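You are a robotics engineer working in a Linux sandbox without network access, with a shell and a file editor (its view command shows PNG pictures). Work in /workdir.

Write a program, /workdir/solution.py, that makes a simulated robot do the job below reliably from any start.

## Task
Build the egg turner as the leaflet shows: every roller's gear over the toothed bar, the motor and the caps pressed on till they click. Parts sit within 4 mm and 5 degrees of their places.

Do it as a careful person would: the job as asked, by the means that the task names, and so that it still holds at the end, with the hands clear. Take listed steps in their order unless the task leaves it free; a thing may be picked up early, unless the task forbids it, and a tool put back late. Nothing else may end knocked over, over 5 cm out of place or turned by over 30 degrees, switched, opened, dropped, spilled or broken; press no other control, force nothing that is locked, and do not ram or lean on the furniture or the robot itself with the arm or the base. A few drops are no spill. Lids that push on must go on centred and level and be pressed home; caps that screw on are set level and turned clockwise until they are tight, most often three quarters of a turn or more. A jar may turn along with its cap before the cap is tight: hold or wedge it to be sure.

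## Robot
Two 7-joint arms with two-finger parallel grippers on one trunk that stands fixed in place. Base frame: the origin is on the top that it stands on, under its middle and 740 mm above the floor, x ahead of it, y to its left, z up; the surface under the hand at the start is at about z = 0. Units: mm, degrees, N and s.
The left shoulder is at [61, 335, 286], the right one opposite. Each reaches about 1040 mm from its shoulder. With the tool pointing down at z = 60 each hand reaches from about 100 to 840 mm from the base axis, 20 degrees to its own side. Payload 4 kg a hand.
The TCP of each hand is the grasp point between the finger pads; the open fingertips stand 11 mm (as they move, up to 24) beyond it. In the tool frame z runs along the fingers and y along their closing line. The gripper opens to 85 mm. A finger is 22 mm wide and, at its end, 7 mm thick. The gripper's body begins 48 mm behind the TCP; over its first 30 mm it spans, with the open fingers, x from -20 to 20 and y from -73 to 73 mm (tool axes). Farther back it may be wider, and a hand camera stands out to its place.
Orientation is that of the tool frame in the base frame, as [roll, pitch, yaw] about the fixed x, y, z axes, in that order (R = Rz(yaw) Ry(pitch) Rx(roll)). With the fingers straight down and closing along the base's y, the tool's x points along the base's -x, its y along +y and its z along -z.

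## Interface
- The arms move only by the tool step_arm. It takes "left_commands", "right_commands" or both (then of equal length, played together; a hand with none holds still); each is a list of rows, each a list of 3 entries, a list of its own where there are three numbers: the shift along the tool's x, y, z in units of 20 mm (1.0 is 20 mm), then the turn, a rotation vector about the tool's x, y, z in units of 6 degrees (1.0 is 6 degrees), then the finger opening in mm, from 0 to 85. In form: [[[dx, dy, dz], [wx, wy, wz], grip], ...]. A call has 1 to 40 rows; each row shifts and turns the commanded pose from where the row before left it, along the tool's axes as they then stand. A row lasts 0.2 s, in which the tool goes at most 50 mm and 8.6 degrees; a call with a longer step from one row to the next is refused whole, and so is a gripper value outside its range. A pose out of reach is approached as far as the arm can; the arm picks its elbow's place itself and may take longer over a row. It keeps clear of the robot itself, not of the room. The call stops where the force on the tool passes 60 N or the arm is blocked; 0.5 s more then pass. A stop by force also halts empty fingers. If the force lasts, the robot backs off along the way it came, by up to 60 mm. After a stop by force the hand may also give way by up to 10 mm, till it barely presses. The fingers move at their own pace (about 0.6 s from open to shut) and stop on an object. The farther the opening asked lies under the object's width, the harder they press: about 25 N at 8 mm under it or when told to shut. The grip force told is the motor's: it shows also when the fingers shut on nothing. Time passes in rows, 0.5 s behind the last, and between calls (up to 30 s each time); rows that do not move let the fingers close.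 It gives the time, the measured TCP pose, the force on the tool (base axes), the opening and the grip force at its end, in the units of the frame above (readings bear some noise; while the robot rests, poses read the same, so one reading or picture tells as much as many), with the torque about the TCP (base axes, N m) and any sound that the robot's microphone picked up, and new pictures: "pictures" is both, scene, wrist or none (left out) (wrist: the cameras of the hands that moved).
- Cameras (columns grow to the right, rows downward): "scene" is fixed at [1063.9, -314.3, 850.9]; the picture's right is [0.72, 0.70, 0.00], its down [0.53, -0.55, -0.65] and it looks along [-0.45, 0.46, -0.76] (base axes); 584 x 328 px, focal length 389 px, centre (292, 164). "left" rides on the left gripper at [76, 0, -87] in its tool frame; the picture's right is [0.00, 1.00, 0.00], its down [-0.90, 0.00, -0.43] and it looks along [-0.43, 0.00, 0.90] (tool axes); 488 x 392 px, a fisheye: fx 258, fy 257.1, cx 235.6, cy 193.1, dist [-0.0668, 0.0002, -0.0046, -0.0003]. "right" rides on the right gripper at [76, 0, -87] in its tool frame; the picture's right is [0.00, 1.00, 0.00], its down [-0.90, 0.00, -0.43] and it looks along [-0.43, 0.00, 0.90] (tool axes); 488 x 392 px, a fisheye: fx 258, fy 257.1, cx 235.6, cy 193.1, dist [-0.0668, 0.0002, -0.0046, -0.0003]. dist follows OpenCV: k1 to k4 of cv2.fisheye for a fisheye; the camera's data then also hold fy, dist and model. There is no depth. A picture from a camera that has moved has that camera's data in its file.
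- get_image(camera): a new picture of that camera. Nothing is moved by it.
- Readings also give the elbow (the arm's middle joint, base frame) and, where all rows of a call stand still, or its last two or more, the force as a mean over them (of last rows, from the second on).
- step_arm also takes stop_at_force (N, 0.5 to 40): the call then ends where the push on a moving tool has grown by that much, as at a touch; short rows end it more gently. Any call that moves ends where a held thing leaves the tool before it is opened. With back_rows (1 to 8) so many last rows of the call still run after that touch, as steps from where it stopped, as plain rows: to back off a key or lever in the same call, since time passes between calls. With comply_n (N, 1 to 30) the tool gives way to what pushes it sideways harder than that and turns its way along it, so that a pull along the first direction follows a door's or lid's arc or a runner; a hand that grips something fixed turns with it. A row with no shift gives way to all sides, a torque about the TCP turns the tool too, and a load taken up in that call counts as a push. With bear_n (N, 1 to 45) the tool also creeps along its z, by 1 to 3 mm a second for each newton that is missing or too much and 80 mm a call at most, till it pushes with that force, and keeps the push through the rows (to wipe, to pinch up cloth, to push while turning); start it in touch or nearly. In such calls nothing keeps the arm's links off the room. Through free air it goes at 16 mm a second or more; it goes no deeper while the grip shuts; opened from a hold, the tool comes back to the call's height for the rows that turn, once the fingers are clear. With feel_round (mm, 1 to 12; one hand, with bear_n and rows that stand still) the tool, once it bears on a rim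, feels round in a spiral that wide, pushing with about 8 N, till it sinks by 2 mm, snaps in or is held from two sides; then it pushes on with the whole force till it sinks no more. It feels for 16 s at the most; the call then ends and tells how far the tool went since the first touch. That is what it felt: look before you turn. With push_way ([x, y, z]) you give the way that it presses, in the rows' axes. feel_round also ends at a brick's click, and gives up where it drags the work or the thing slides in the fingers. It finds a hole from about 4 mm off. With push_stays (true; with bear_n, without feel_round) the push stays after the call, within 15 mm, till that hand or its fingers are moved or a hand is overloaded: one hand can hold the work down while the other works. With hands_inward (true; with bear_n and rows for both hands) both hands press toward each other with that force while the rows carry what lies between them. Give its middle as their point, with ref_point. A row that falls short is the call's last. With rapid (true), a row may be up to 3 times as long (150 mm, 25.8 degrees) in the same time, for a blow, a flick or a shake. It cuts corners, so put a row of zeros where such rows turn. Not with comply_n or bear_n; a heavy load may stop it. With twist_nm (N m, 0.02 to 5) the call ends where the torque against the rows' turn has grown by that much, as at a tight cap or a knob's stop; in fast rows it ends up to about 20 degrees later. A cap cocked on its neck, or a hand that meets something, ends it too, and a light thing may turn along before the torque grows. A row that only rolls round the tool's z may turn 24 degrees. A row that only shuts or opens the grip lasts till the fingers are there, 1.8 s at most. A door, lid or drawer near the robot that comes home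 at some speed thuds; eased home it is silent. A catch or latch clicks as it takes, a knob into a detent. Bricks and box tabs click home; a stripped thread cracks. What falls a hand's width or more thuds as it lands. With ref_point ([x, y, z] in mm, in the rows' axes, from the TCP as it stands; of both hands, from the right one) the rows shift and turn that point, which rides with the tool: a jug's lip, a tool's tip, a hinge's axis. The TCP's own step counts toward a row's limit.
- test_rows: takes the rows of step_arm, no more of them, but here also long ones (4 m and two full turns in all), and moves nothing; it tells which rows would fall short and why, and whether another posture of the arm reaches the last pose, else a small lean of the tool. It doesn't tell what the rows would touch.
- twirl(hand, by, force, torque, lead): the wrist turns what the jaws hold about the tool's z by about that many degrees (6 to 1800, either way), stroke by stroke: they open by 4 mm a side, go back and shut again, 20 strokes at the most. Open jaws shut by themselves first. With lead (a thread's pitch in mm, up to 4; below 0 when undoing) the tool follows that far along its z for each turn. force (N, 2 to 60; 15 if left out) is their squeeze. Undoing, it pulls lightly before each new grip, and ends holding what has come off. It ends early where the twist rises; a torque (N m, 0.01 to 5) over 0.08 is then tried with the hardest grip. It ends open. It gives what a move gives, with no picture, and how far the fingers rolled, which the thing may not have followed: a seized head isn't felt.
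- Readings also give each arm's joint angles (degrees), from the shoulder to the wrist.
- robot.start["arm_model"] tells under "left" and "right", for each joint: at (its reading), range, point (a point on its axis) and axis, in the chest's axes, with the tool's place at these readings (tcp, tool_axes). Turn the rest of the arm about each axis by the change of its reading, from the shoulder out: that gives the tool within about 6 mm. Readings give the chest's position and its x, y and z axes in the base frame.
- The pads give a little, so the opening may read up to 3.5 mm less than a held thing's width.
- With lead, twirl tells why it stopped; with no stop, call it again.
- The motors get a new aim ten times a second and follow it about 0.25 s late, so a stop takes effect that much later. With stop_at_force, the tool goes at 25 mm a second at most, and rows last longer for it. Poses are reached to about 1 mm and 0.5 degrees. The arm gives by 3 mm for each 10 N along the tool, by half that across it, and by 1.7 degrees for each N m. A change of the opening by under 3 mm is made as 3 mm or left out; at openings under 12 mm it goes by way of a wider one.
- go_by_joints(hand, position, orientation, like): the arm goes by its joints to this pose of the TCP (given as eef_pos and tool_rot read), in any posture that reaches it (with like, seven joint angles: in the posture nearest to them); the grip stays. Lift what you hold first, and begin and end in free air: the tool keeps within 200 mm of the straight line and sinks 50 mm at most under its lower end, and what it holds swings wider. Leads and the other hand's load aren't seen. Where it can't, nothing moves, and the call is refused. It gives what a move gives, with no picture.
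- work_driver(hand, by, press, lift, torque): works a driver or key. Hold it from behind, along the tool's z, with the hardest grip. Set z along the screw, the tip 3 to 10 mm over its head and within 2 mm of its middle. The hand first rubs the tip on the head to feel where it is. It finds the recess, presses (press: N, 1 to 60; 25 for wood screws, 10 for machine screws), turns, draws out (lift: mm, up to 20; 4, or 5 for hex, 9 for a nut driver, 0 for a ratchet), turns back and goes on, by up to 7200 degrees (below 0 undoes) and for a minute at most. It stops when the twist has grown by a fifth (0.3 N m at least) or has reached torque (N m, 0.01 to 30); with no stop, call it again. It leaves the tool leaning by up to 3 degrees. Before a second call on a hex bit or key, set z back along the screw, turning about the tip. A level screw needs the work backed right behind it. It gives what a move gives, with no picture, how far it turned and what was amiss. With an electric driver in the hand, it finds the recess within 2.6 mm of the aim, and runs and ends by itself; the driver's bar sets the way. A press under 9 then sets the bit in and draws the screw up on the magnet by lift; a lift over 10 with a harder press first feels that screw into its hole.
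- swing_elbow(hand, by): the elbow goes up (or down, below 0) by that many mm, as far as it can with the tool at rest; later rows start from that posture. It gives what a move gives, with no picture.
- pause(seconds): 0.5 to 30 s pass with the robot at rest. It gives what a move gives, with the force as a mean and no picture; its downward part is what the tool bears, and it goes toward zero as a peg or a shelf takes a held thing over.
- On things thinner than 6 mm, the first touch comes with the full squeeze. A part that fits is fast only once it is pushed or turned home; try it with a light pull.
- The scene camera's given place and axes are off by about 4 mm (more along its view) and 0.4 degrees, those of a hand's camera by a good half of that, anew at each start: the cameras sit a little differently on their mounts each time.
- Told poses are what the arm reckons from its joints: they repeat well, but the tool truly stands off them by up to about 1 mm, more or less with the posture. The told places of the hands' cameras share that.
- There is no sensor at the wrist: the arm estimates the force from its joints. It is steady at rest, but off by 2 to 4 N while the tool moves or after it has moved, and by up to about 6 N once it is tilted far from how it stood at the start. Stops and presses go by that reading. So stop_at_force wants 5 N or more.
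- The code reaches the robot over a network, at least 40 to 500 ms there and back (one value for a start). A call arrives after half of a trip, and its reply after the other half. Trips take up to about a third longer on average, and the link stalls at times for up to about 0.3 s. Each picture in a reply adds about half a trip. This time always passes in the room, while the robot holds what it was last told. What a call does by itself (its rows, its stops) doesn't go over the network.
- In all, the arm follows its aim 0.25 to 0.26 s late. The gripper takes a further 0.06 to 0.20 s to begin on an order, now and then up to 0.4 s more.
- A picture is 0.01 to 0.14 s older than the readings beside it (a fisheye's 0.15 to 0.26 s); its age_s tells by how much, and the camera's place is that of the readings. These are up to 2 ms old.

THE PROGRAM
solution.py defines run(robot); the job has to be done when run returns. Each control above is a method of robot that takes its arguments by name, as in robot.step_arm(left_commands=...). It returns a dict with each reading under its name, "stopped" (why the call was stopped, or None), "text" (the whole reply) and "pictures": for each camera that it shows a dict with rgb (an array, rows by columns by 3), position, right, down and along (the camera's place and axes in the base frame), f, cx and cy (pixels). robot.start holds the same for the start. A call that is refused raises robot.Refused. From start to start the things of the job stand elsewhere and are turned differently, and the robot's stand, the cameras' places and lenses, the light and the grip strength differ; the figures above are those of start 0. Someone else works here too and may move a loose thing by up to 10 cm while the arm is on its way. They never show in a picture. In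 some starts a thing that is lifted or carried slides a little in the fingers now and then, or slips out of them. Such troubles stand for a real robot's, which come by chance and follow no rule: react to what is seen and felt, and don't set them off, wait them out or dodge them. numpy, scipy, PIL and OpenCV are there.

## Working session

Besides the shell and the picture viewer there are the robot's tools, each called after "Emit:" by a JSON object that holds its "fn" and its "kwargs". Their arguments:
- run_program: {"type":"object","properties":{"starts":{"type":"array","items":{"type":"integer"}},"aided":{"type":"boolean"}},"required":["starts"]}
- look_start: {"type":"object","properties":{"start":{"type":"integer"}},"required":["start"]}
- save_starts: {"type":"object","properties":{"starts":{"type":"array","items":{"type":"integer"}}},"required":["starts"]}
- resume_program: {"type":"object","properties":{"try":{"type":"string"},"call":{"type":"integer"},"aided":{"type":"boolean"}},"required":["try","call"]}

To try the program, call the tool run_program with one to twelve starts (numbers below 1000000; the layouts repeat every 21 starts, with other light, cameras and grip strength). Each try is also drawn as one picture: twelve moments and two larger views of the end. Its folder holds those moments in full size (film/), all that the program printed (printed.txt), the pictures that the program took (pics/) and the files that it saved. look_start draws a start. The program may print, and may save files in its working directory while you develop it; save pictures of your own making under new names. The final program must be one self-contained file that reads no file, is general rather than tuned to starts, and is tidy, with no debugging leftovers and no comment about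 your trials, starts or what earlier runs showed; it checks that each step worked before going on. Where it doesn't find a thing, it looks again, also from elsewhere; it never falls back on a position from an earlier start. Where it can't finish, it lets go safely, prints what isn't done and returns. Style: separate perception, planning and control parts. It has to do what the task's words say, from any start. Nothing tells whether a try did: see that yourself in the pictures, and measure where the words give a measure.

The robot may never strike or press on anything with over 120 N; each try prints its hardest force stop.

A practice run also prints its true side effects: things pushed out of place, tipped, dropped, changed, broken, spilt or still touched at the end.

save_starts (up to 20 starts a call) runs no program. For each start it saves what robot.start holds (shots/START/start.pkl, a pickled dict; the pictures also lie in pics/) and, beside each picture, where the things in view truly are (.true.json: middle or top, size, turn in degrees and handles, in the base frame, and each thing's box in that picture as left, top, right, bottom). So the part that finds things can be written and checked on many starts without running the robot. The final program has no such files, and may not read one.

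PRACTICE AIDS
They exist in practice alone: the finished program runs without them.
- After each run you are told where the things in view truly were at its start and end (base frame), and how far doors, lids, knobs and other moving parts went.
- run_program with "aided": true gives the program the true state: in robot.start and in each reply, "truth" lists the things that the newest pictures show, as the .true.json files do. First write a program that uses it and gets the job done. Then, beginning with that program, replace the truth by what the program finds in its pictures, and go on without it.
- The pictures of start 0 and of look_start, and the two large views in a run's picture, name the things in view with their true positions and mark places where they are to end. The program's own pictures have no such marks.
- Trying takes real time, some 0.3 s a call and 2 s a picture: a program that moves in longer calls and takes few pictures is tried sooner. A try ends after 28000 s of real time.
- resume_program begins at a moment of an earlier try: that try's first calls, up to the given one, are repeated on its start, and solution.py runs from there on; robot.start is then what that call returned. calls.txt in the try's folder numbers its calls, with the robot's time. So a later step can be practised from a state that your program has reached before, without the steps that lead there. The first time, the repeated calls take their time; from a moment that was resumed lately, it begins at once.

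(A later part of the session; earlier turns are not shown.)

```bash
cd /workdir; cat src/20_see.py; cat dev/base.py dev/hook.py dev/mess_hook.py
```

```text
# ======================================================================================
# Perception: pictures, and fitting a shape's outline to them
# ======================================================================================

TONE_OFFSET = 14.0              # with it added, an sRGB value grows in proportion with a change of exposure


def exposure_gain(picture):
    """The gain that brings a dim camera's pictures up to the usual brightness."""
    light = np.percentile(np.mean(picture["rgb"], axis=-1), 95)
    return float(np.clip((200 + TONE_OFFSET) / (light + TONE_OFFSET), 1, 6))


def tint(name, rgb, even=False):
    """A picture that is bright where the named colour is; even takes the shading out of it."""
    red, green, blue = np.moveaxis(rgb, -1, 0)
    if name == "white":
        return np.minimum(np.minimum(red, green), blue)
    if name == "dark":
        return -(red + green + blue) / 3
    if name == "soot":
        return -rgb.max(-1) - np.maximum(red - blue, 0)
    if name == "any":
        return rgb
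    value = {"yellow": (red + green) / 2 - blue, "red": red - green, "orange": red - blue,
             "blue": blue - red, "green": green - red}[name]
    return value * 200 / (rgb.max(-1) + 40) if even else value


class View:
    """One picture of a hand's fisheye camera, with the pose that the hand had."""

    def __init__(self, picture, hand, mount, opening, gain):
        self.rgb = (np.asarray(picture["rgb"], np.float32)[..., :3] + TONE_OFFSET) * gain - TONE_OFFSET
        self.focal = np.array([picture["f"], picture.get("fy", picture["f"])])
        self.centre = np.array([picture["cx"], picture["cy"]])
        self.dist = np.asarray(picture.get("dist", np.zeros(4)), float)
        self.hand, self.mount = hand, mount
        self.gripper = gripper_shape(int(np.clip(round(opening), 0, 85)))
        self._tints = {}

    @property
    def camera(self):
        return self.hand @ self.mount

    @property
    def eye(self):
        return self.camera[:3, 3]

    def tint(self, name, even=False):
        if (name, even) not in self._tints:
            self._tints[name, even] = np.atleast_3d(tint(name, self.rgb, even))
        return self._tints[name, even]

    def _stretch(self, angle):
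        return np.polyval(np.r_[self.dist[::-1], 1.0], angle * angle)

    def project(self, points, camera=None):
        local = apply(inverse(self.camera if camera is None else camera), points)
        radius = np.linalg.norm(local[..., :2], axis=-1) + 1e-9
        angle = np.minimum(np.arctan2(radius, local[..., 2]), 1.45)
        return self.centre + self.focal * local[..., :2] * (angle * self._stretch(angle) / radius)[..., None]

    def rays(self, pixels):
        offset = (np.asarray(pixels, float) - self.centre) / self.focal
        radius = np.linalg.norm(offset, axis=-1) + 1e-9
        angle = radius
        for _ in range(8):
            angle = np.minimum(radius / self._stretch(angle), 1.45)
        local = np.concatenate([offset * (np.sin(angle) / radius)[..., None], np.cos(angle)[..., None]], -1)
        return local @ self.camera[:3, :3].T

    def inside(self, pixels, margin=4):
        size = np.array(self.rgb.shape[1::-1])
        return ((pixels >= margin) & (pixels < size - margin)).all(-1) & (
            np.linalg.norm(pixels - self.centre, axis=-1) < 0.9 * self.focal[0])

    def nearest(self, rays, scene):
        """How far each ray gets before the hand or a thing of the scene stops it (None: nothing does)."""
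        if scene is None:
            return np.full(len(rays), np.inf)
        depth = self.gripper.cast(self.hand, self.eye, rays)
        for shape, pose in scene:
            depth = np.minimum(depth, shape.cast(pose, self.eye, rays))
        return depth

    def shows(self, points, scene=(), slack=1.0):
        sight = points - self.eye
        distance = np.linalg.norm(sight, axis=-1)
        seen = self.inside(self.project(points))
        seen[seen] = self.nearest((sight / distance[:, None])[seen], scene) > distance[seen] - slack
        return seen

    def sample(self, image, pixels):
        places = [pixels[..., 1], pixels[..., 0]]
        return np.stack([map_coordinates(image[..., c], places, order=1, mode="nearest")
                         for c in range(image.shape[2])], -1)


def outline(view, shape, pose, scene, clearing=2.5):
    """Which edge points of a shape the view shows on its outline, with their pixels and outward normals."""
    facing = np.einsum("nkj,nj->nk", shape.normals, apply(inverse(pose), view.eye) - shape.points) > 0
    rim = np.nonzero(facing[:, 0] != facing[:, 1])[0]
    points = apply(pose, shape.points[rim])
    pixels = view.project(points)
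    along, outward = (view.project(points + 0.1 * d @ pose[:3, :3].T) - pixels
                      for d in (shape.tangents[rim], shape.normals[rim].sum(1)))
    length = np.linalg.norm(along, axis=1)
    normals = along[:, ::-1] * (1, -1) / (length[:, None] + 1e-12)
    normals *= np.sign((normals * outward).sum(1))[:, None]
    keep = view.inside(pixels) & (length > 0.015)
    rim, points, pixels, normals = rim[keep], points[keep], pixels[keep], normals[keep]
    distance = np.linalg.norm(points - view.eye, axis=1)
    keep = np.ones(len(rim), bool)
    for offset in (0.3, clearing, -0.3, -clearing):
        rays = view.rays(pixels[keep] + offset * normals[keep])
        own, other = shape.cast(pose, view.eye, rays, coloured_only=offset > 0), view.nearest(rays, scene)
        if offset > 0:
            keep[keep] = (other > distance[keep] - 2) & (own >= other)
        else:
            keep[keep] = (other > np.minimum(own, distance[keep]) - 2) & (own > distance[keep] - 2 + 10 * offset)
    return rim[keep], pixels[keep], normals[keep]


def find_edges(view, image, pixels, normals, reach):
    """Along each normal: how far off the strongest edge lies, and how strong it is."""
    steps = np.arange(-reach - 1, reach + 1.01, 0.25)
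    line = pixels[:, None] + normals[:, None] * steps[:, None]
    across = normals[:, None, ::-1] * (1, -1)
    profile = np.mean([view.sample(image, line + k * across) for k in (-1, 0, 1)], axis=0)
    fall = profile[:, :-6] - profile[:, 6:]
    fall = fall[..., 0] if image.shape[2] == 1 else np.linalg.norm(fall, axis=2)
    best, rows = fall[:, 1:-1].argmax(1) + 1, np.arange(len(pixels))
    before, peak, after = (fall[rows, best + k] for k in (-1, 0, 1))
    offset = steps[3:-3][best] + 0.25 * np.clip((after - before) / (4 * peak - 2 * (before + after) + 1e-9), -1, 1)
    return offset, np.where((peak >= before) & (peak >= after), peak, 0.0)


@dataclasses.dataclass
class Marks:
    points: np.ndarray          # on a shape's outline, in its own coordinates
    edges: np.ndarray           # the pixels of the edges next to them
    normals: np.ndarray
    found: np.ndarray           # whether that edge is strong enough to count
    across: np.ndarray          # whether the outline runs across the shape's length there


def edge_marks(view, kind, pose, scene, reach):
    marks = []
    for shape, colour in kind.layers:
        rim, pixels, normals = outline(view, shape, pose, scene)
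        offset, strength = find_edges(view, view.tint(colour, even=reach > 2), pixels, normals, reach)
        marks.append((shape.points[rim], pixels + normals * offset[:, None], normals,
                      strength > kind.contrast, np.abs(shape.tangents[rim, 0]) < 0.5))
    return Marks(*(np.concatenate(column) for column in zip(*marks)))


def edge_misses(view, marks, pose, mount):
    misses = ((marks.edges - view.project(apply(pose, marks.points), view.hand @ mount)) * marks.normals).sum(1)
    return misses[marks.found]


def adjust(misses, state, slack, reach, trust=1.0):
    """One robust least-squares step toward the state that makes the misses small."""
    miss = misses(state)
    slope = np.column_stack([(miss - misses(state + step)) / 0.01 for step in 0.01 * np.eye(len(state))])
    change = np.zeros(len(state))
    for scale in np.geomspace(reach, max(0.4, reach / 5), 6):
        weight = trust / (1 + ((miss - slope @ change) / scale) ** 2)
        normal = slope.T @ (slope * weight[:, None]) + np.diag(slack ** -2.0)
        change = np.linalg.solve(normal, slope.T @ (weight * miss) - state / slack ** 2)
    return state + change


@dataclasses.dataclass
class Fit:
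    pose: np.ndarray
    seen: int = 0               # how many outline points were expected in the pictures
    support: float = 0.0        # the share of them that the pictures bear out
    ends: float = 0.0           # that share among the points at the shape's ends

    @property
    def score(self):
        return (self.support + 0.3 * self.ends) * min(1.0, self.seen / 20)


def fit_outline(views, kind, guess, slack, scene=(), reaches=(8, 5, 3, 2, 1.5), flanks=1.0):
    """Move a shape till its outline lies on the edges in the views.

    slack tells how far the guess may be off: three shifts and three turns in the shape's axes.
    flanks is the weight of a point on the shape's long sides against one on its ends.
    The state's last entry is the blur's share: how much wider than its shape a thing looks.
    """
    slack, state = np.r_[slack, 0.3], np.zeros(7)
    for reach in reaches:
        marks = [edge_marks(view, kind, guess @ nudge(state), scene, reach) for view in views]
        found, across = np.concatenate([m.found for m in marks]), np.concatenate([m.across for m in marks])
        if found.sum() < 8:
            return Fit(guess @ nudge(state), len(found))

        def misses(x):
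            pose = guess @ nudge(x)
            return np.concatenate([edge_misses(v, m, pose, v.mount) for v, m in zip(views, marks)]) - x[6]

        state = adjust(misses, state, slack, reach, np.where(across, 1.0, flanks)[found])
    miss = np.full(len(found), np.inf)
    miss[found] = np.abs(misses(state))
    ends = np.mean(miss[across] < 1.5 * kind.tolerance) if across.sum() > 1 else 0.5
    return Fit(guess @ nudge(state), len(found), float(np.mean(miss < kind.tolerance)), float(ends))


def fit_mount(views, frame):
    """Fit the camera's seat on its hand, and the frame's pose, to the frame and the open pads."""
    slack = np.array([20, 20, 5, 0.05, 0.05, 10, 0.3, 3, 3, 5, 0.5, 0.5, 0.5, 0.3])
    told, state = views[0].mount, np.zeros(len(slack))
    for reach in (10, 6, 4, 3, 2, 1.5):
        frame_marks = [edge_marks(view, FRAME, frame @ nudge(state), (), reach) for view in views]
        pad_marks = [edge_marks(view, OPEN_PADS, view.hand, None, reach) for view in views]

        def misses(x):
            pose, mount = frame @ nudge(x), told @ nudge(x[7:])
            return np.concatenate(
                [edge_misses(v, m, pose, mount) - x[6] for v, m in zip(views, frame_marks)]
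                + [edge_misses(v, m, v.hand, mount) - x[13] for v, m in zip(views, pad_marks)])

        state = adjust(misses, state, slack, reach)
        for view in views:
            view.mount = told @ nudge(state[7:])
    return told @ nudge(state[7:]), frame @ nudge(state)


import sys,glob,pickle,time,types
sys.path.insert(0,'/workdir/dev')
from geo import mosaic,save
for f in sorted(glob.glob('/workdir/src/*.py')): exec(compile(open(f).read(),f,'exec'))
np.set_printoptions(precision=2,suppress=True,linewidth=170)
M0=pose_of(np.array([[0,1,0],[-0.9028,0,-0.4301],[-0.4301,0,0.9028]]).T,[75.7,0,-87.25]);M0[:3,:3]=Rotation.from_matrix(M0[:3,:3]).as_matrix()
STARTS=(0,1,2,3,4,5,8,10,13,14,18,19)
def data(st,run='009'):
    D=pickle.load(open(f'/workdir/runs/{run}_start{st}/shots.pkl','rb'))
    try: M=pickle.load(open('/workdir/dev/mounts.pkl','rb'))
    except Exception: M={}
    for s in D['shots']: s['view']=View(s['pic'],s['pose'],M.get((st,s['side']),M0),s['w'])
    return D
def P(T): return np.r_[T[:3,3],Rotation.from_matrix(T[:3,:3]).as_euler('xyz',degrees=True)]
def overlay(view,items,k=2,around=None,half=(60,45),scene=(),gamma=1.0):
    im=cv2.resize((255*(np.clip(view.rgb,0,255)/255)**gamma).astype(np.uint8),None,fx=k,fy=k,interpolation=cv2.INTER_CUBIC)
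    for shape,pose in items:
        _,px,n=outline(view,shape,pose,scene)
        for p in px:
            q=(p+.5)*k-.5;cv2.circle(im,(int(q[0]*16),int(q[1]*16)),10,(255,0,255),-1,cv2.LINE_AA,4)
    if around is not None:
        u=view.project(np.array(around,float));x=int(np.clip(u[0]-half[0],0,488-2*half[0]));y=int(np.clip(u[1]-half[1],0,392-2*half[1]))
        im=im[y*k:(y+2*half[1])*k,x*k:(x+2*half[0])*k]
    return im
KN={k.name:k for k,_ in KIT}
def log(run):
    f=(glob.glob(f'/workdir/runs/{run}/log.pkl') or sorted(glob.glob(f'/workdir/runs/{run}*/log.pkl')))[0];L=pickle.load(open(f,'rb'))
    G={s:exposure_gain(dict(rgb=cv2.imread(f[:-7]+f'pics/000_{s}.png'))) for s in('left','right')}
    for v in L['views']:
        v['view']=View(dict(v['pic'],rgb=cv2.imdecode(v['png'],1)),v['hand'],v['mount'],v['w'],G[v['side']])
    return L
def calls(L,a,b):
    for i in range(a,min(b,len(L['calls']))):
        c=L['calls'][i];t=c['text'];snd=[l for l in t.split('\n') if not l.startswith(('left','right','time','chest','pic'))]
        print(i+1,c['side'][0],'%.0f'%c['t'],c['who'],np.round(c['pose'][:3,3],1),'yaw %.0f lean %.1f'%(yaw_of(c['pose']),180-tilt_of(c['pose'])),'d',np.round((c['pose']-c['aim'])[:3,3],1) if c['aim'] is not None else '','w',c['w'],'F',c['f'],' '.join(snd)[:200])
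def world_of(s):
    w=World();w.frame,w.board=s['frame'],s['board'];w.loose=[Thing(KN[n],p) for n,p in s['loose']];w.fitted=[Thing(KN[n],p) for n,p in s['fitted']];return w
def items(v):
    s=v['state'];out=[(KN[n].shape,p) for n,p in s['loose']]
    if s['frame'] is not None: out+=[(KN[n].shape,s['frame']@p) for n,p in s['fitted']]+[(FRAME.shape,s['frame'])]
    if s['held']: out.append((KN[s['held']].shape,v['hand']@s['hold']))
    return out
def sheet(L,idx,n=3,k=1,ov=False,gamma=0.8):
    ims=[overlay(L['views'][i]['view'],items(L['views'][i]) if ov else [],k=k,gamma=gamma,scene=items(L['views'][i]) if ov else ()) for i in idx]
    save(mosaic(ims,n,labels=['%d %s'%(i,L['views'][i]['who'][0]) for i in idx]))
def tru(v,word): return [(np.array(t.get('centre',t.get('top'))).astype(int).tolist(),t.get('tilt')) for t in v['truth'] or [] if word in t['name']]
def bel(v,word): return [np.round(p[:3,3]).astype(int).tolist()+[round(tilt_of(p))] for n,p in v['state']['loose'] if word in n]
def news(L):
    "true places outside the frame that were never seen before"
    known={};out=[]
    for i,v in enumerate(L['views']):
        F=v['state']['frame']
        for t in v['truth'] or []:
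            c=np.array(t.get('centre',t.get('top')),float);k=known.setdefault(t['name'],[])
            if all(np.linalg.norm(c-o)>5 for o in k):
                k.append(c)
                if i>11 and not (abs(apply(inverse(F),c)[:2]-(30,0))<(165,95)).all(): out.append((i,v['who'][0],t['name'],c.astype(int).tolist(),t.get('yaw'),t.get('tilt')))
    return out
def plot(series,xr,yr,size=(700,260),title=''):
    im=np.full((size[1],size[0],3),255,np.uint8)
    def px(x,y): return int((x-xr[0])/(xr[1]-xr[0])*(size[0]-1)),int((yr[1]-y)/(yr[1]-yr[0])*(size[1]-1))
    for y in range(int(yr[0]),int(yr[1])+1): cv2.line(im,px(xr[0],y),px(xr[1],y),(120,)*3 if y==0 else (225,)*3,1)
    for (x,y,m),c in zip(series,((200,0,0),(0,140,0),(0,0,220),(0,0,0))):
        p=[px(a,b) for a,b in zip(x,y)];cv2.polylines(im,[np.array(p)],False,c,1,cv2.LINE_AA)
        for q,k in zip(p,m):
            if k: cv2.circle(im,q,3,c,-1)
    cv2.putText(im,title,(5,15),0,.5,(0,0,0));return im


# ---- dev logging ----
import pickle as _pk, traceback as _tb, time as _tm, sys as _sys, io as _io
_LOG=dict(views=[],calls=[],truth=[],events=[])
_view=Arm.view;_read=Arm._read;_run=run;_J=[None]
def _state():
    j=_J[0]
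    if j is None: return None
    w=j.world
    return dict(frame=w.frame,board=w.board,loose=[(t.kind.name,t.pose) for t in w.loose],fitted=[(t.kind.name,t.pose) for t in w.fitted],held=j.held and j.held.kind.name,hold=j.hold)
def _v(s):
    v=_view(s);p=s.reply['pictures'][s.side];f=_sys._getframe(2);who=[]
    while f and len(who)<3:
        if not f.f_code.co_name.startswith('<'): who.append(f.f_code.co_name)
        f=f.f_back
    _LOG['views'].append(dict(side=s.side,hand=s.pose,mount=s.mount,w=s.opening,pic={k:x for k,x in p.items() if k!='rgb'},png=cv2.imencode('.png',np.asarray(p['rgb']))[1],who=who,state=_state(),call=len(_LOG['calls']),truth=s.reply.get('truth')))
    return v
def _r(s,r):
    _read(s,r)
    if r is not s.robot.start: _LOG['calls'].append(dict(side=s.side,t=r['time'],pose=s.pose,aim=getattr(s,'_goal',None),w=s.opening,f=s.force,q=s.joints,stopped=r['stopped'],text=r['text'],who=_sys._getframe(3).f_code.co_name+'<'+_sys._getframe(4).f_code.co_name))
_mv=Arm.move
def _m(s,*way,**k):
    s._goal=way[-1] if way else s.pose
    return _mv(s,*way,**k)
Arm.move=_m;Arm.view=_v;Arm._read=_r
_init=Job.__init__
def _i(s,robot): _init(s,robot);_J[0]=s
Job.__init__=_i
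def _wrap(name):
    f=getattr(Job,name)
    def g(s,*a,**k):
        m=a[0] if a else None
        d='%s %s cost %.1f %s'%(m.side,m.thing.kind.name,m.grasp.cost,np.round(m.thing.pose[:3,3])) if isinstance(m,Move) else ''
        print('[c%d v%d t%.0f] %s %s'%(len(_LOG['calls']),len(_LOG['views']),_LOG['calls'][-1]['t'] if _LOG['calls'] else 0,name,d))
        return f(s,*a,**k)
    setattr(Job,name,g)
for _n in ('pick','set_down','hand_over','survey','recover'):
    if hasattr(Job,_n): _wrap(_n)
def note(*a):
    print('  '+' '.join('%.2f/%.2f/%d'%(x.support,x.ends,x.seen) if isinstance(x,Fit) else '%.1f'%x if isinstance(x,float) else str(x) for x in a))
def run(robot):
    np.set_printoptions(precision=1,suppress=True,linewidth=170);t=_tm.process_time()
    try: _run(robot)
    except Exception: _tb.print_exc(file=_sys.stdout)
    _LOG['end']=_state();_pk.dump(_LOG,open('log.pkl','wb'));print('cpu %.0f'%(_tm.process_time()-t));print(' '*2000)


# ---- dev: wrong beliefs on purpose ----
_M=dict(rng=None,slid=False,frames=2)
def _rng(s):
    if _M['rng'] is None: _M['rng']=np.random.default_rng(int(s.active.robot.start['pictures']['scene']['rgb'].sum())%100000)
    return _M['rng']
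_examine=Job.examine
def _ex(s,thing,side,yaw):
    rng=_rng(s)
    if rng.random()<0.4 and not getattr(thing,'messed',False):
        thing.messed=True;d=rng.uniform(40,100)*heading(rng.uniform(0,360));a=rng.uniform(-25,25)
        thing.pose=shift(*d)@thing.pose@turn('z',a);print('  MESS',thing.kind.name,d.round(),round(a))
    return _examine(s,thing,side,yaw)
Job.examine=_ex
_insert=Job.insert
def _ins(s):
    rng=_rng(s)
    if _M['frames'] and rng.random()<0.12:
        _M['frames']-=1;d=rng.uniform(10,100)*heading(rng.uniform(0,360));a=rng.uniform(-10,10)
        s.world.frame=shift(*d)@s.world.frame@turn('z',a);print('  MESS frame',d.round(),round(a),s.held.kind.name)
    return _insert(s)
Job.insert=_ins
_cb=Job.centre_bar
def _c(s):
    if not _M['slid']:
        _M['slid']=True;world,bar=s.world,s.world.in_frame(BAR)[0];d=_rng(s).choice([-6,5])
        arm=s.use('left');grasp=next(g for g in grasps(bar) if reaches(arm.side,world.frame@bar.pose@g.hold));hand=world.frame@bar.pose@grasp.hold
        arm.travel(shift(z=45)@hand,grip=grasp.width+9);s.grip(arm,hand,grasp,BAR.name)
        arm.feel(shift(*(world.frame[:3,0]*d))@arm.pose,pace=1);print('  MESS bar slid',d,arm.reply['stopped'],arm.force)
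        arm.move(grip=grasp.width+9,still=1);arm.move(shift(z=45)@arm.pose,pace=8)
    return _cb(s)
Job.centre_bar=_c
```

```bash
cd /workdir; cat src/00_head.py src/10_shapes.py src/40_control.py
```

```text
"""Build the egg turner of the leaflet with two arms and their hand cameras.

Parts of the program: the kit's shapes, perception (finding and fitting those shapes in
pictures), planning (grasps, free places, routes), control (the arms) and the job itself.
Lengths are in mm and angles in degrees. A pose is a 4 x 4 matrix in the base frame.
"""
import contextlib
import dataclasses
import functools
import itertools

import cv2
import numpy as np
from scipy.ndimage import map_coordinates, maximum_filter1d
from scipy.spatial import ConvexHull
from scipy.spatial.transform import Rotation


# ======================================================================================
# Poses
# ======================================================================================

def pose_of(axes, place):
    pose = np.eye(4)
    pose[:3, :3], pose[:3, 3] = axes, place
    return pose


def shift(x=0.0, y=0.0, z=0.0):
    return pose_of(np.eye(3), (x, y, z))


def turn(axis, angle):
    return pose_of(Rotation.from_euler(axis, angle, degrees=True).as_matrix(), (0, 0, 0))


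def flat(x, y, z, yaw=0.0):
    return shift(x, y, z) @ turn("z", yaw)


def nudge(six):
    """The pose made of a shift and a rotation vector."""
    return pose_of(Rotation.from_rotvec(np.radians(six[3:6])).as_matrix(), six[:3])


def six_of(pose):
    return np.r_[pose[:3, 3], np.degrees(Rotation.from_matrix(pose[:3, :3]).as_rotvec())]


def inverse(pose):
    return pose_of(pose[:3, :3].T, -pose[:3, :3].T @ pose[:3, 3])


def apply(pose, points):
    return np.asarray(points, float) @ pose[:3, :3].T + pose[:3, 3]


def on_side(pose):
    return abs(pose[2, 1]) > 0.72


def yaw_of(pose):
    """The heading of a pose's x axis, read off its y axis where that is level enough, so a lean doesn't matter."""
    if on_side(pose):
        return float(np.degrees(np.arctan2(pose[1, 0], pose[0, 0])))
    upright = 1.0 if pose[2, 2] > 0 else -1.0
    return float(np.degrees(np.arctan2(-upright * pose[0, 1], upright * pose[1, 1])))


def tilt_of(pose):
    return float(np.degrees(np.arccos(np.clip(pose[2, 2], -1, 1))))


def wrap(angle, period=360.0):
    return (angle + period / 2) % period - period / 2


def apart(a, b):
    """The level distance between two poses."""
    return float(np.hypot(*(a[:2, 3] - b[:2, 3])))


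def hand_pose(place, yaw, lean=0.0):
    """Fingers down, the camera's side toward yaw; a lean swings the fingers toward that side."""
    return flat(*place, yaw) @ turn("x", 180) @ turn("y", lean)


# ======================================================================================
# Shapes
# ======================================================================================

def box(xs, ys, zs):
    return np.array(list(itertools.product(xs, ys, zs)), float)


def lathe(profile, at=(0, 0, 0), axis=2, sides=20):
    """The corners of a round solid, from (radius, height) pairs along one axis."""
    angles = (np.arange(sides) + 0.5) * 2 * np.pi / sides
    grow = 2 / (1 + np.cos(np.pi / sides))
    corners = [(grow * r * np.cos(a), grow * r * np.sin(a), h) for r, h in profile for a in angles]
    return np.roll(corners, (axis + 1) % 3, axis=1) + np.asarray(at, float)


def merlons(ends, gaps, gap, across, top, chamfer):
    """The pieces of a wall along x that stand between chamfered gaps."""
    pieces = []
    for start, end in zip([ends[0]] + [g + gap / 2 for g in gaps],
                          [g - gap / 2 for g in gaps] + [ends[1]]):
        narrow = (start + chamfer * (start != ends[0]), end - chamfer * (end != ends[1]))
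        pieces.append(np.vstack([box((start, end), across, (1, top - 3)), box(narrow, across, [top])]))
    return pieces


class Shape:
    """A union of convex solids. The coloured ones give the outline that is sought in pictures."""

    def __init__(self, coloured, others=(), spacing=2.5, ends_only=False):
        self.solids = list(coloured) + list(others)
        self.coloured = len(coloured)
        self.corners = np.vstack(self.solids)
        self.low, self.high = self.corners.min(0), self.corners.max(0)
        hulls = [ConvexHull(solid) for solid in self.solids]
        faces = [np.unique(np.round(hull.equations, 5), axis=0) for hull in hulls]
        self.planes = np.vstack(faces)
        self.firsts = np.cumsum([0] + [len(f) for f in faces[:-1]])
        samples = [sample for hull in hulls[:self.coloured] for sample in self._edge_samples(hull, spacing)
                   if not ends_only or abs(sample[1][0]) < 0.5]
        self.points, self.tangents, self.normals = (np.array(c) for c in zip(*samples))
        edges = np.array([point for hull in hulls for point, _, _ in self._edge_samples(hull, spacing)])
        self.skin = edges[self.distance(edges) > -0.1]

    @staticmethod
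    def _edge_samples(hull, spacing):
        normals = hull.equations[:, :3]
        for face, (corners, neighbours) in enumerate(zip(hull.simplices, hull.neighbors)):
            for k, other in enumerate(neighbours):
                if other > face and normals[face] @ normals[other] < 0.9999:
                    a, b = hull.points[np.delete(corners, k)]
                    length = np.linalg.norm(b - a)
                    count = max(1, int(length / spacing))
                    for share in (np.arange(count) + 0.5) / count:
                        yield a + (b - a) * share, (b - a) / length, (normals[face], normals[other])

    def distance(self, points):
        """About how far each point lies outside the shape; below zero inside it."""
        heights = points @ self.planes[:, :3].T + self.planes[:, 3]
        return np.maximum.reduceat(heights, self.firsts, axis=1).min(1)

    def cast(self, pose, eye, rays, coloured_only=False):
        """How far along each ray the shape is met when it stands at pose; inf for a miss."""
        eye, rays = apply(inverse(pose), eye), rays @ pose[:3, :3] + 1e-9
        near, far = np.sort([(self.low - eye) / rays, (self.high - eye) / rays], axis=0)
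        close = np.nonzero((near.max(1) < far.min(1)) & (far.min(1) > 0))[0]
        depth = np.full(len(rays), np.inf)
        for batch in np.array_split(close, 1 + len(close) // 4000) if len(close) else ():
            slope = rays[batch] @ self.planes[:, :3].T + 1e-12
            reach = -(self.planes[:, :3] @ eye + self.planes[:, 3]) / slope
            enter = np.maximum.reduceat(np.where(slope < 0, reach, -np.inf), self.firsts, axis=1)
            leave = np.minimum.reduceat(np.where(slope > 0, reach, np.inf), self.firsts, axis=1)
            hits = np.where((enter < leave) & (enter > 0), enter, np.inf)
            depth[batch] = hits[:, :self.coloured if coloured_only else None].min(1)
        return depth


def clearance(points, obstacles):
    """How far the nearest of the points stays from the obstacles, up to 20 mm."""
    least = 20.0
    for shape, pose in obstacles:
        local = apply(inverse(pose), points)
        local = local[((local > shape.low - least) & (local < shape.high + least)).all(1)]
        if len(local):
            least = min(least, shape.distance(local).min())
    return least


# The frame's x runs toward the motor's platform and its y toward the rear wall.
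FLOOR, WALL_TOP, PIN_TOP = 3.0, 33.0, 51.0
NOTCHES = (-90, -54, -18, 18, 54, 90)
SLOTS = (-30, 20)
PINS = tuple(itertools.product((-117, 117), (-82, 82)))
MOTOR_X, BAR_Y, BAR_PIN_X, MOTOR_TOP = 155.0, 68.0, 129.7, 30.0
SCREWS = ((13.5, 17.5, MOTOR_TOP), (-13.5, -17.5, MOTOR_TOP))
BOARD_THICKNESS = 9.2


def pin(x, y, foot, top, radius=3.0):
    return lathe([(radius, foot), (radius, top - 2), (radius - 1.2, top)], (x, y, 0), sides=12)


def frame_shape():
    solids = [box((-130, 190), (-90, 90), (0, FLOOR)), box((-130, -122), (44, 74), (0, 18)),
              box((-120, 184.5), (58.5, 61.5), (1, 7)), box((130, 184.5), (74, 77), (1, 7)),
              pin(MOTOR_X, 0, 1, 10, 5)]
    for side in (-1, 1):
        long_wall, end_wall = (74 * side, 90 * side), (122 * side, 130 * side)
        solids += [box((-130, 130), long_wall, (0, 20.3)), box(end_wall, (-54, 44), (0, 43)),
                   box((141.5, 168.5), (27 * side, 29 * side), (1, 7))]
        solids += merlons((-130, 130), NOTCHES, 6.6, long_wall, WALL_TOP, 3)
        solids += [piece[:, (1, 0, 2)] for piece in merlons((-54, 44), SLOTS, 5, end_wall, 53, 2)]
    return Shape(solids + [pin(x, y, 20, PIN_TOP) for x, y in PINS])


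def wooden_rests():
    """The racks on the board that carries the kit; the board's top is at z = 0."""
    rests = [box((-157, 157), (y - 5, y + 5), (-1, 18)) for y in (-394, -234)]
    for side in (-1, 1):
        rests += [box((76 * side, 84 * side), (177, 330), (-1, 10)),
                  box((76 * side, 84 * side), (336, 416), (-1, 12)),
                  box((110 + 18 * side, 110 + 26 * side), (106, 136), (-1, 8))]
    return rests


def bar_layers():
    """The toothed bar with the tower at its end, and the tower's top, which is lit differently."""
    rack, tower = box((-138.5, 138.5), (-5.5, 5.5), (0, 7)), box((114.5, 138.5), (-5.5, 5.5), (1, 30))
    top, bar_pin = box((114.5, 138.5), (-5.5, 5.5), (29.9, 30)), pin(BAR_PIN_X, 0, 30, 43)
    return (Shape([rack, tower], [bar_pin]), "red"), (Shape([top], [bar_pin], 1.0, ends_only=True), "any")


def motor_layers():
    """The motor's rounded lid, its brass shaft and the two dark screws in the lid."""
    def level(inset, z):
        return box((inset - 20, 20 - inset), (inset - 25, 25 - inset), [z])

    lid = np.vstack([level(0.6, MOTOR_TOP - 2.2), level(2.2, MOTOR_TOP - 0.6), level(4.5, MOTOR_TOP)])
    body = np.vstack([level(0, 0), level(0, MOTOR_TOP - 4.5), level(0.7, MOTOR_TOP - 2.2)])
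    shaft = pin(0, 0, MOTOR_TOP, 43.3)
    screws = [lathe([(2.2, 0), (2.2, 0.2)], at, sides=12) for at in SCREWS]
    return ((Shape([lid], [body, shaft]), "any"), (Shape([shaft], spacing=1), "yellow"),
            (Shape(screws, [shaft]), "dark"))


def fingertip(opening):
    """How far the fingertips stand beyond the TCP: they swing on links as they close."""
    link = 57.15
    return 11 + np.sqrt(link ** 2 - (opening / 2 - 5) ** 2) - np.sqrt(link ** 2 - 37.6 ** 2)


@functools.cache
def gripper_shape(opening):
    """The hand in its tool frame, at an opening in whole millimetres."""
    tip, inner = fingertip(opening), opening / 2
    solids = [box((-20, 20), (-45, 45), (-80, -51)), lathe([(46, -230), (46, -85), (36, -70)], sides=12)]
    for side in (-1, 1):
        solids += [box((-11, 11), (side * inner, side * (inner + 7.5)), (tip - 37, tip)),
                   box((-8, 8), (side * inner, side * (inner + 13.5)), (tip - 44, tip - 5)),
                   np.vstack([box((-14, 14), (side * inner, side * (inner + 15)), [tip - 37]),
                              box((-14, 14), [side * (inner + 32)], [tip - 45]),
                              box((-20, 20), (side * 5, side * 70), (-84, -68))])]
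    return Shape(solids + [box((50, 100), (-22, 22), (-130, -98))], spacing=5)


@dataclasses.dataclass(frozen=True, eq=False)
class Kind:
    """What is known of one sort of thing."""
    name: str
    layers: tuple               # (shape, colour) pairs; the first shape is the whole thing
    height: float = 0.0         # of its origin over the board, where the kit offers it
    hues: tuple = None
    contrast: float = 15.0      # the least step in its colour that counts as an edge
    tolerance: float = 0.8      # how many pixels an edge may lie off its outline
    reversible: bool = False    # whether half a turn about the upright leaves it the same
    topples: bool = False       # whether it is a strip that may come to lie on its side
    play: float = 3.0           # how far off its seat it may seem to be while it sits there

    @property
    def shape(self):
        return self.layers[0][0]

    @property
    def colour(self):
        return self.layers[0][1]

    @property
    def body(self):
        """The corners of the coloured solids that make up most of its length."""
        solids = self.shape.solids[:self.shape.coloured]
        return np.vstack([solid for solid in solids if np.ptp(solid[:, 0]) > self.shape.high[0]])

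    @property
    def middle(self):
        return (self.body.min(0) + self.body.max(0)) / 2


TABLE_SHAPE = Shape([box((0, 1200), (-1000, 1000), (-50, 0))], spacing=500)
RESTS = Shape(wooden_rests(), spacing=10)
BOARD = Kind("board", ((Shape([box((-160, 160), (-430, 430), (-BOARD_THICKNESS, 0))], spacing=8), "dark"),),
             reversible=True)
FRAME = Kind("frame", ((frame_shape(), "white"),))
BAR = Kind("toothed bar", bar_layers(), height=10, hues=(-20, 14), topples=True, play=4)
ROLLER = Kind("roller",
              ((Shape([lathe([(11, -72.5), (11, 62)], axis=0)],
                      [lathe([(12.3, 62), (12.3, 72.5)], axis=0),
                       lathe([(2.25, -88), (2.25, 88)], axis=0, sides=8)]), "yellow"),),
              height=17, hues=(38, 68), play=5)
KEEPER = Kind("keeper strip", ((Shape([box((-130, 130), (-8, 8), (-4, 4))], spacing=2), "blue"),),
              height=14, hues=(195, 245), contrast=10, reversible=True, topples=True)
DRIVE_ARM = Kind("drive arm", ((Shape([box((-43, 43), (-9, 9), (-4.3, 4.3))], spacing=1.5), "orange"),),
                 height=12.5, hues=(13, 36), contrast=7, tolerance=1.0, reversible=True, topples=True)
DIVIDER = Kind("lane divider",
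               ((Shape([box((-130, 130), (-2, 2), (-6.5, 14.5)), box((-120.5, 120.5), (-2, 2), (-14.5, 0))],
                       spacing=2), "green"),),
               height=14.5, hues=(85, 175), contrast=8, reversible=True, topples=True)
CAP = Kind("cap", ((Shape([lathe([(7.6, -7.5), (8.5, 4), (8.5, 6.5), (7.5, 7.5)], sides=32)], spacing=1.5),
                    "soot"),), height=7.5, contrast=6, reversible=True)
MOTOR = Kind("motor", motor_layers(), contrast=10, tolerance=1.2, reversible=True)
OPEN_PADS = Kind("finger pads",
                 ((Shape([box((-11.1, 8.4), (42.8 * side, 51.1 * side), (-25, 11)) for side in (-1, 1)],
                         [box(xs, (inner * side, 70 * side), zs) for side in (-1, 1)
                          for xs, inner, zs in (((-14, 14), 42, (-50, -16)), ((-8, 12), 46, (-30, 4)))],
                         spacing=1), "any"),), contrast=40)


# ======================================================================================
# Control
# ======================================================================================

STIFFNESS = 2.1                 # of an arm that presses down, in N per mm


class Trouble(Exception):
    """A step didn't go as planned; the job backs off, looks and tries again."""


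class Arm:
    """One arm with its gripper and its camera.

    Rows build on the pose last commanded, which the robot doesn't tell. aim is the arm's own
    account of it; each arrival, which scatters a little, corrects that account by a share.
    """

    def __init__(self, robot, side):
        self.robot, self.side = robot, side
        self.grip, self.clicks = 85.0, 0
        self._read(robot.start)
        self._forget_aim()
        picture = robot.start["pictures"][side]
        axes = Rotation.from_matrix(np.transpose([picture[k] for k in ("right", "down", "along")])).as_matrix()
        self.mount, self.gain = inverse(self.pose) @ pose_of(axes, picture["position"]), exposure_gain(picture)

    def _read(self, reply):
        self.reply = reply
        rotation = Rotation.from_euler("xyz", reply[self.side + "_tool_rot"], degrees=True)
        self.pose = pose_of(rotation.as_matrix(), reply[self.side + "_eef_pos"])
        self.opening = reply[self.side + "_grip_width"]
        self.force = np.asarray(reply[self.side + "_force"], float)
        self.joints = np.asarray(reply[self.side + "_joint angles"], float)
        sounds = [line for line in reply["text"].lower().splitlines() if line.startswith("heard")]
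        self.clicks += any(word in line for line in sounds for word in ("click", "snap"))

    def _forget_aim(self):
        self.aim, self.arrivals = self.pose, 0

    def _rows(self, way, pace):
        rows, last = [], self.aim
        for pose in way:
            step = six_of(inverse(last) @ pose)
            count = max(1, int(np.ceil(max(np.linalg.norm(step[:3]) / pace, np.linalg.norm(step[3:]) / 8.4))))
            for k in range(count):
                along = nudge(step * k / count)[:3, :3].T @ step[:3]
                rows.append([(along / count / 20).tolist(), (step[3:] / count / 6).tolist(), self.grip])
            last = pose
        return rows

    def move(self, *way, grip=None, still=0, pace=48.0, **options):
        """Go through the poses in straight lines. Tells why the robot stopped, if it did."""
        self.grip = self.grip if grip is None else float(np.clip(grip, 0, 85))
        rows = self._rows(way, pace) + [[[0, 0, 0], [0, 0, 0], self.grip]] * still
        self.aim = way[-1] if way else self.aim
        while rows:
            batch, rows = rows[:40], rows[40:]
            wanted = {k: v for k, v in options.items() if k != "pictures" or not rows}
            try:
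                self._read(self.robot.step_arm(**{self.side + "_commands": batch}, **wanted))
            except self.robot.Refused as refusal:
                self._forget_aim()
                raise Trouble(f"the {self.side} arm refused a move: {refusal}") from refusal
            if self.reply["stopped"]:
                self._forget_aim()
                return self.reply["stopped"]
        return None

    def miss(self, goal):
        """How far the tool is from a goal; a degree counts as two millimetres."""
        return float(np.linalg.norm(six_of(inverse(goal) @ self.pose) * (1, 1, 1, 2, 2, 2)))

    def go(self, *way, **options):
        """A move through free air, which has to arrive."""
        stopped = self.move(*way, **options)
        if way and not stopped and self.miss(way[-1]) > 4:
            self._forget_aim()
            stopped = self.move(way[-1], **options)
        if stopped or (way and self.miss(way[-1]) > 6):
            self._forget_aim()
            raise Trouble(f"the {self.side} arm didn't arrive: {stopped or 'it fell short'}")
        if way:
            self.arrivals += 1
            self.aim = self.aim @ nudge(max(0.25, 1 / self.arrivals) * six_of(inverse(self.aim) @ self.pose))

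    def travel(self, goal, **options):
        """Up, across at a clear height and down again."""
        start, end = raised(self.pose), raised(goal)
        way = [start, start] if start[2, 3] > self.pose[2, 3] + 1 else []
        way += route(self.side, start, end)
        self.go(*way, *([end, goal] if end[2, 3] > goal[2, 3] + 1 else []), **options)

    def withdraw(self, back):
        """Draw the fingers back in the tool's own axes, and go aside."""
        self.move(self.pose @ back, pace=8)
        self.travel(self.park_pose)

    def view(self):
        return View(self.reply["pictures"][self.side], self.pose, self.mount, self.opening, self.gain)

    def look(self, goal=None, direct=False, **options):
        """Come to rest, at a goal if there is one, and take a picture."""
        if goal is None or direct:
            self.go(*([] if goal is None else [goal]), still=3, pictures="wrist", **options)
        else:
            self.travel(goal, still=3, pictures="wrist", **options)
        return self.view()

    def unwind(self):
        """Go aside by the joints, into the plain posture with the elbow up; failing that, by rows."""
        goal = self.park_pose
        sign, outward = (-1 if self.side == "left" else 1), bearing(self.side, goal)
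        like = [sign * outward, 25, 0, 90, 0, 65, sign * wrap(yaw_of(goal) - outward)]
        orientation = Rotation.from_matrix(goal[:3, :3]).as_euler("xyz", degrees=True)
        self.go(raised(self.pose, 230))
        try:
            self._read(self.robot.go_by_joints(hand=self.side, position=goal[:3, 3].tolist(),
                                               orientation=orientation.tolist(), like=like))
            self._forget_aim()
        except self.robot.Refused:
            self.travel(goal)

    @property
    def park_pose(self):
        return hand_pose((480, 480 if self.side == "left" else -480, 280), 0)

    def feel(self, goal, force=6.0, pace=4.0, **options):
        """Move slowly toward a goal till something is touched. Tells how far over the goal it ended."""
        self.move(goal, stop_at_force=force, pace=pace, still=1, **options)
        return self.pose[2, 3] - goal[2, 3]

    def press(self, forces, **options):
        """Bear down with one force after the other till a click is heard; then ease off."""
        clicks = self.clicks
        for force in forces:
            stopped = self.move(still=8, bear_n=force, push_way=(-self.pose[2, :3]).tolist(), **options)
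            if stopped or self.clicks > clicks:
                break
        self._forget_aim()
        self.move(shift(z=max(0.0, self.force[2] - 3) / STIFFNESS) @ self.pose, pace=5)
        self._forget_aim()
```

```bash
cd /workdir; grep -v "^ *$" runs/023_start326/printed.txt | cut -c1-150 | head -190 | tail -170
```

```text
[c19 v14 t109] pick left toothed bar cost 0.0 [581. 380.  20.]
  held 0.97/1.00/118 SLID [  3.5  -0.1 -25.2   0.   -3.7   0. ]
  held 0.97/1.00/118  [ 0.1 -0.1 -0.1  0.   0.2  0. ]
  down toothed bar [0.4 1.2 8.4] [0.8 1.4 0.8] True
Trouble: the toothed bar didn't go down into its place.
[c28 v17 t130] recover 
  MESS toothed bar [-36. -62.] -14
[c37 v22 t167] pick left toothed bar cost 0.0 [461. 179.  18.]
  held 0.97/0.90/121  [ 0.7 -0.   0.1  0.  -0.1  0. ]
  down toothed bar [ 0.8 -0.7  0.9] [1.1 0.  1.6] False
  gap 0.5 0.95/0.92/84
  check toothed bar 0.97/0.94/146 [-0.3  0.  -1.8] [-0.4  0.   0.1]
  MESS roller [52. 27.] -9
[c54 v31 t216] pick left roller cost 0.0 [ 554. -132.   30.]
  held 0.91/0.89/99 SLID [ 3.1 -0.1 -3.5  0.  -0.6  0. ]
  held 0.85/0.83/99  [ 0.  -0.  -0.1  0.  -0.2  0. ]
  down roller [0.5 0.4 0. ] [-0.5 -0.3  1.6] True
  gap 0.3 0.91/1.00/99
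  check roller 0.94/1.00/236 [ 1.  -0.3  1.2] [ 1.  -0.2  1.6]
[c70 v39 t256] pick left roller cost 0.0 [ 502. -134.   28.]
  held 0.88/0.94/100 SLID [ 0.5 -0.1 -3.6  0.  -2.   0. ]
  held 0.89/0.94/99  [-0. -0.  0.  0.  0.  0.]
  down roller [-0.4  0.4 -0.3] [0.  0.9 0. ] True
  gap 0.5 0.99/1.00/99
  check roller 0.99/1.00/235 [0.  0.  0.5] [ 0.  -0.3  1.1]
[c86 v47 t292] pick left roller cost 1.0 [ 450. -135.   27.]
  held 0.64/0.79/96 SLID [ 1.2 -0.1 -1.7  0.  -0.9  0. ]
  held 0.71/0.79/95  [ 0.1 -0.1 -0.1  0.  -0.1 -0. ]
  down roller [ 0.5  0.1 -0.3] [1.  1.5 1. ] True
  gap 0.1 1.00/1.00/85
  check roller 0.95/1.00/238 [ 1.7 -0.2  0.5] [ 1.7 -0.1  0.9]
  MESS roller [14. 48.] 20
[c105 v57 t338] pick right roller cost 0.0 [ 606. -135.   27.]
  held 0.90/0.94/99  [ 0.5 -0.  -0.5  0.   0.2  0. ]
  down roller [-0.9  0.3 -0.3] [-1.4  1.2  0.3] False
  gap -0.3 1.00/1.00/99
  check roller 0.97/0.97/242 [-0.1  0.4  0.8] [-0.1  0.2  1.2]
[c120 v64 t373] pick right roller cost 0.0 [ 658. -135.   27.]
  held 0.83/1.00/98  [ 0.5 -0.  -0.2  0.  -0.1 -0. ]
  down roller [-0.1  0.2 -0.5] [-1.9  0.4  1.1] False
  gap -0.7 0.98/1.00/99
  check roller 0.88/0.92/237 [1.6 0.2 0.8] [1.6 0.2 1.4]
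[c135 v71 t408] pick right roller cost 0.0 [ 710. -135.   26.]
  held 0.98/1.00/99  [ 0.4 -0.  -0.4 -0.   0.1 -0.1]
  down roller [-0.4 -0.2 -0.3] [ 0.6 -0.9 -1. ] False
  gap -0.5 0.89/0.94/99
  check roller 1.00/1.00/229 [ 1.8 -0.3  0.9] [1.8 0.8 1.7]
  review roller 1.00/1.00/241 [ 1.  -0.3  1.3] [1.  0.2 1.9]
  review roller 0.99/1.00/242 [-0.1 -0.5  0.8] [-0.  -0.1  1.1]
  review roller 0.99/1.00/241 [1.6 0.1 0.5] [1.6 0.7 0.2]
  review roller 0.99/1.00/237 [0.4 0.3 1. ] [0.4 0.5 1. ]
  review roller 1.00/1.00/241 [0.7 0.  1.2] [0.7 0.  0.3]
  review roller 1.00/1.00/241 [ 0.9 -0.3  1. ] [0.9 0.8 0.8]
  MESS keeper strip [  0. -41.] 18
[c155 v82 t458] pick left keeper strip cost 0.0 [579. 430.  24.]
  held 0.99/1.00/162  [ 0.2  0.1  0.  -0.  -0.2  0.1]
  down keeper strip [ 0.8 -0.7  1.7] [0.4 0.5 5.5] False
  gap 4.2 0.99/1.00/161
Trouble: the keeper strip didn't go down into its place.
[c164 v85 t476] recover 
  held 0.99/1.00/160  [-0.1  0.1 -0.  -0.   0.   0.1]
  down keeper strip [ 0.3 -0.5  1.7] [-0.6  0.   5.1] False
  gap 4.0 0.99/1.00/161
Trouble: the keeper strip didn't go down into its place.
[c170 v87 t487] recover 
  held 0.99/1.00/160  [-0.1  0.1 -0.  -0.   0.   0.1]
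  down keeper strip [ 0.7 -0.5  1.7] [-0.6 -0.4  3.5] False
  gap 3.4 0.99/1.00/161
  check keeper strip 0.99/1.00/346 [0.8 0.2 0.6] [-0.1  0.2  1.6]
[c182 v93 t511] pick left keeper strip cost 0.0 [580. 482.  23.]
  held 1.00/1.00/162  [-0.1  0.1 -0.  -0.  -0.   0.1]
  down keeper strip [0.6 0.3 0.6] [0.8 1.3 2.6] False
  gap 1.9 0.98/1.00/162
  check keeper strip 0.95/0.97/341 [ 0.1  0.1 -0.8] [-0.7  0.   0.6]
  review keeper strip 0.96/0.91/534 [ 0.7 -1.   1.1] [ 0.  -1.   2.6]
  review keeper strip 0.99/1.00/430 [ 1.1  0.9 -2.2] [ 0.3  0.9 -0.8]
[c199 v102 t550] pick left cap cost 0.0 [716. 159.  16.]
  held 0.96/1.00/26  [-0.1  0.1  0.4 -0.  -0.1 -0. ]
  down cap [ 0.  -0.1  1. ] [0.7 0.3 3.7] False
  pressed 1 -0.2 [-1.   2.3  5.1]
  MESS cap [-45.  19.] 12
[c216 v108 t592] pick left cap cost 0.0 [712. 334.  17.]
  held 0.96/1.00/26  [-0.2  0.5  0.8 -0.   0.   0. ]
  frame in doubt 0.37/0.54/399
  down cap [ 0.9 -0.1  8.8] [1.7 0.1 1.2] True
  pressed 1 0.9 [1.3 0.5 1.3]
[c233 v113 t628] pick left cap cost 0.0 [658. -20.  17.]
  held 1.00/1.00/26  [ 0.1  0.1 -0.  -0.  -0.   0. ]
  down cap [-0.1  0.2  0.6] [1.  1.2 3. ] False
  pressed 1 -0.3 [-0.2  0.8  6.6]
[c248 v117 t659] pick left cap cost 1.2 [712.  74.  16.]
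  held 1.00/1.00/27  [-0.2  0.2  0.4  0.  -0.1  0. ]
  down cap [ 0.  -0.1 -0. ] [0.9 0.5 1.7] False
  pressed 1 -0.9 [-0.2  1.9  5.9]
[c264 v121 t690] pick left motor cost 0.0 [703. 243.   8.]
  held 0.67/0.69/117  [ 0.5  0.  -0.1 -0.  -0.1  0. ]
  down motor [ 1.  -0.6  1.8] [1.4 1.9 3.7] False
  pressed 1 0.7 [0.1 0.9 4. ]
  MESS bar slid 5 None [1.5 1.2 0.8]
  bar 0.78/0.92/138 3.7
  bar 0.81/0.91/131 0.1
[c296 v129 t757] pick left drive arm cost 0.0 [689. 300.  23.]
  held 0.99/1.00/108  [ 0.4  0.1 -0.9  0.  -0.5  0. ]
  down drive arm [0.2 0.3 4. ] [1.4 0.5 0.9] True
Trouble: the drive arm didn't go down into its place.
[c304 v131 t772] recover 
  MESS frame [-32. -90.] 1 drive arm
  held 0.83/0.82/108  [ 0.5 -0.1 -0.7 -0.  -0.4 -0. ]
  frame in doubt 0.19/0.26/78
Trouble: the frame isn't where it was.
[c308 v133 t780] recover 
  held 0.95/0.97/108  [ 0.4  0.  -0.8 -0.  -0.3  0. ]
  down drive arm [0.4 0.3 2.8] [-0.6 -0.1  5.4] False
  gap 3.4 1.00/1.00/107
  check drive arm 0.67/0.85/237 [-0.8  0.8  1. ] [-0.7  0.6  2.3]
[c320 v139 t806] pick left lane divider cost 0.0 [580. 532.  24.]
  held 0.85/1.00/117  [ 0.2  0.1 -0.  -0.   0.   0.1]
  down lane divider [ 0.4 -0.5  3.3] [-0.3  0.8 -0.4] True
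  gap 6.4 0.97/1.00/116
Trouble: the lane divider didn't go down into its place.
[c329 v142 t824] recover 
  held 0.82/1.00/115  [-0.5  0.  -0.1 -0.   0.1  0.1]
  down lane divider [ 1.1 -1.4  7.9] [ 1.3  1.6 -0.6] True
Trouble: the lane divider didn't go down into its place.
[c334 v143 t833] recover 
  held 0.77/1.00/115  [-0.5  0.  -0.1 -0.   0.1  0. ]
  down lane divider [ 0.5 -0.9  3.3] [-1.2 -0.8  6.5] False
  gap 5.5 0.95/1.00/116
Trouble: the lane divider didn't go down into its place.
[c340 v145 t843] recover 
[c342 v145 t846] set_down 
  MESS lane divider [13. 67.] 3
[c350 v149 t866] pick left lane divider cost 0.0 [580. 532.  25.]
  held 0.83/1.00/116  [-0.   0.  -0.1 -0.   0.1  0.1]
  down lane divider [ 0.9 -1.   8.1] [ 0.4 -0.8  1.1] True
Trouble: the lane divider didn't go down into its place.
[c358 v151 t883] recover 
  held 0.78/1.00/116  [-0.  0. -0. -0.  0.  0.]
  down lane divider [1.1 0.3 6. ] [ 0.4  0.1 -0.2] True
Trouble: the lane divider didn't go down into its place.
[c363 v152 t892] recover 
  held 0.83/1.00/117  [ 0.2  0.  -0.  -0.   0.   0.1]
  down lane divider [0.5 0.  4.1] [0.5 1.  0.2] True
Trouble: the lane divider didn't go down into its place.
[c368 v153 t901] recover 
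[c370 v153 t903] set_down 
[c376 v155 t917] pick left lane divider cost 0.0 [580. 532.  25.]
  held 0.79/1.00/117  [ 0.3  0.  -0.  -0.   0.   0. ]
  down lane divider [ 0.6 -0.7  9.2] [-0.8  0.   0.8] True
Trouble: the lane divider didn't go down into its place.
[c384 v157 t934] recover 
  held 0.79/1.00/116  [ 0.3  0.  -0.  -0.  -0.   0. ]
  down lane divider [0.7 0.2 7.9] [0.  0.5 1.9] True
Trouble: the lane divider didn't go down into its place.
[c389 v158 t943] recover 
  held 0.78/1.00/116  [ 0.5  0.   0.  -0.  -0.   0.1]
  down lane divider [ 0.8 -0.4  6.5] [0.9 0.3 1.3] True
Trouble: the lane divider didn't go down into its place.
[c394 v159 t952] recover 
[c396 v159 t954] set_down 
[c403 v161 t969] pick left lane divider cost 0.0 [581. 532.  24.]
  MESS frame [-38. -30.] 10 lane divider
  held 0.89/1.00/115  [-0.   0.1 -0.  -0.   0.1  0.1]
  frame in doubt 0.00/0.00/69
Trouble: the frame isn't in sight.
[c410 v164 t986] recover 
Not done, as a step has failed too often. Still to be fitted: 2 x lane divider
[c412 v164 t990] set_down 
cpu 107
```

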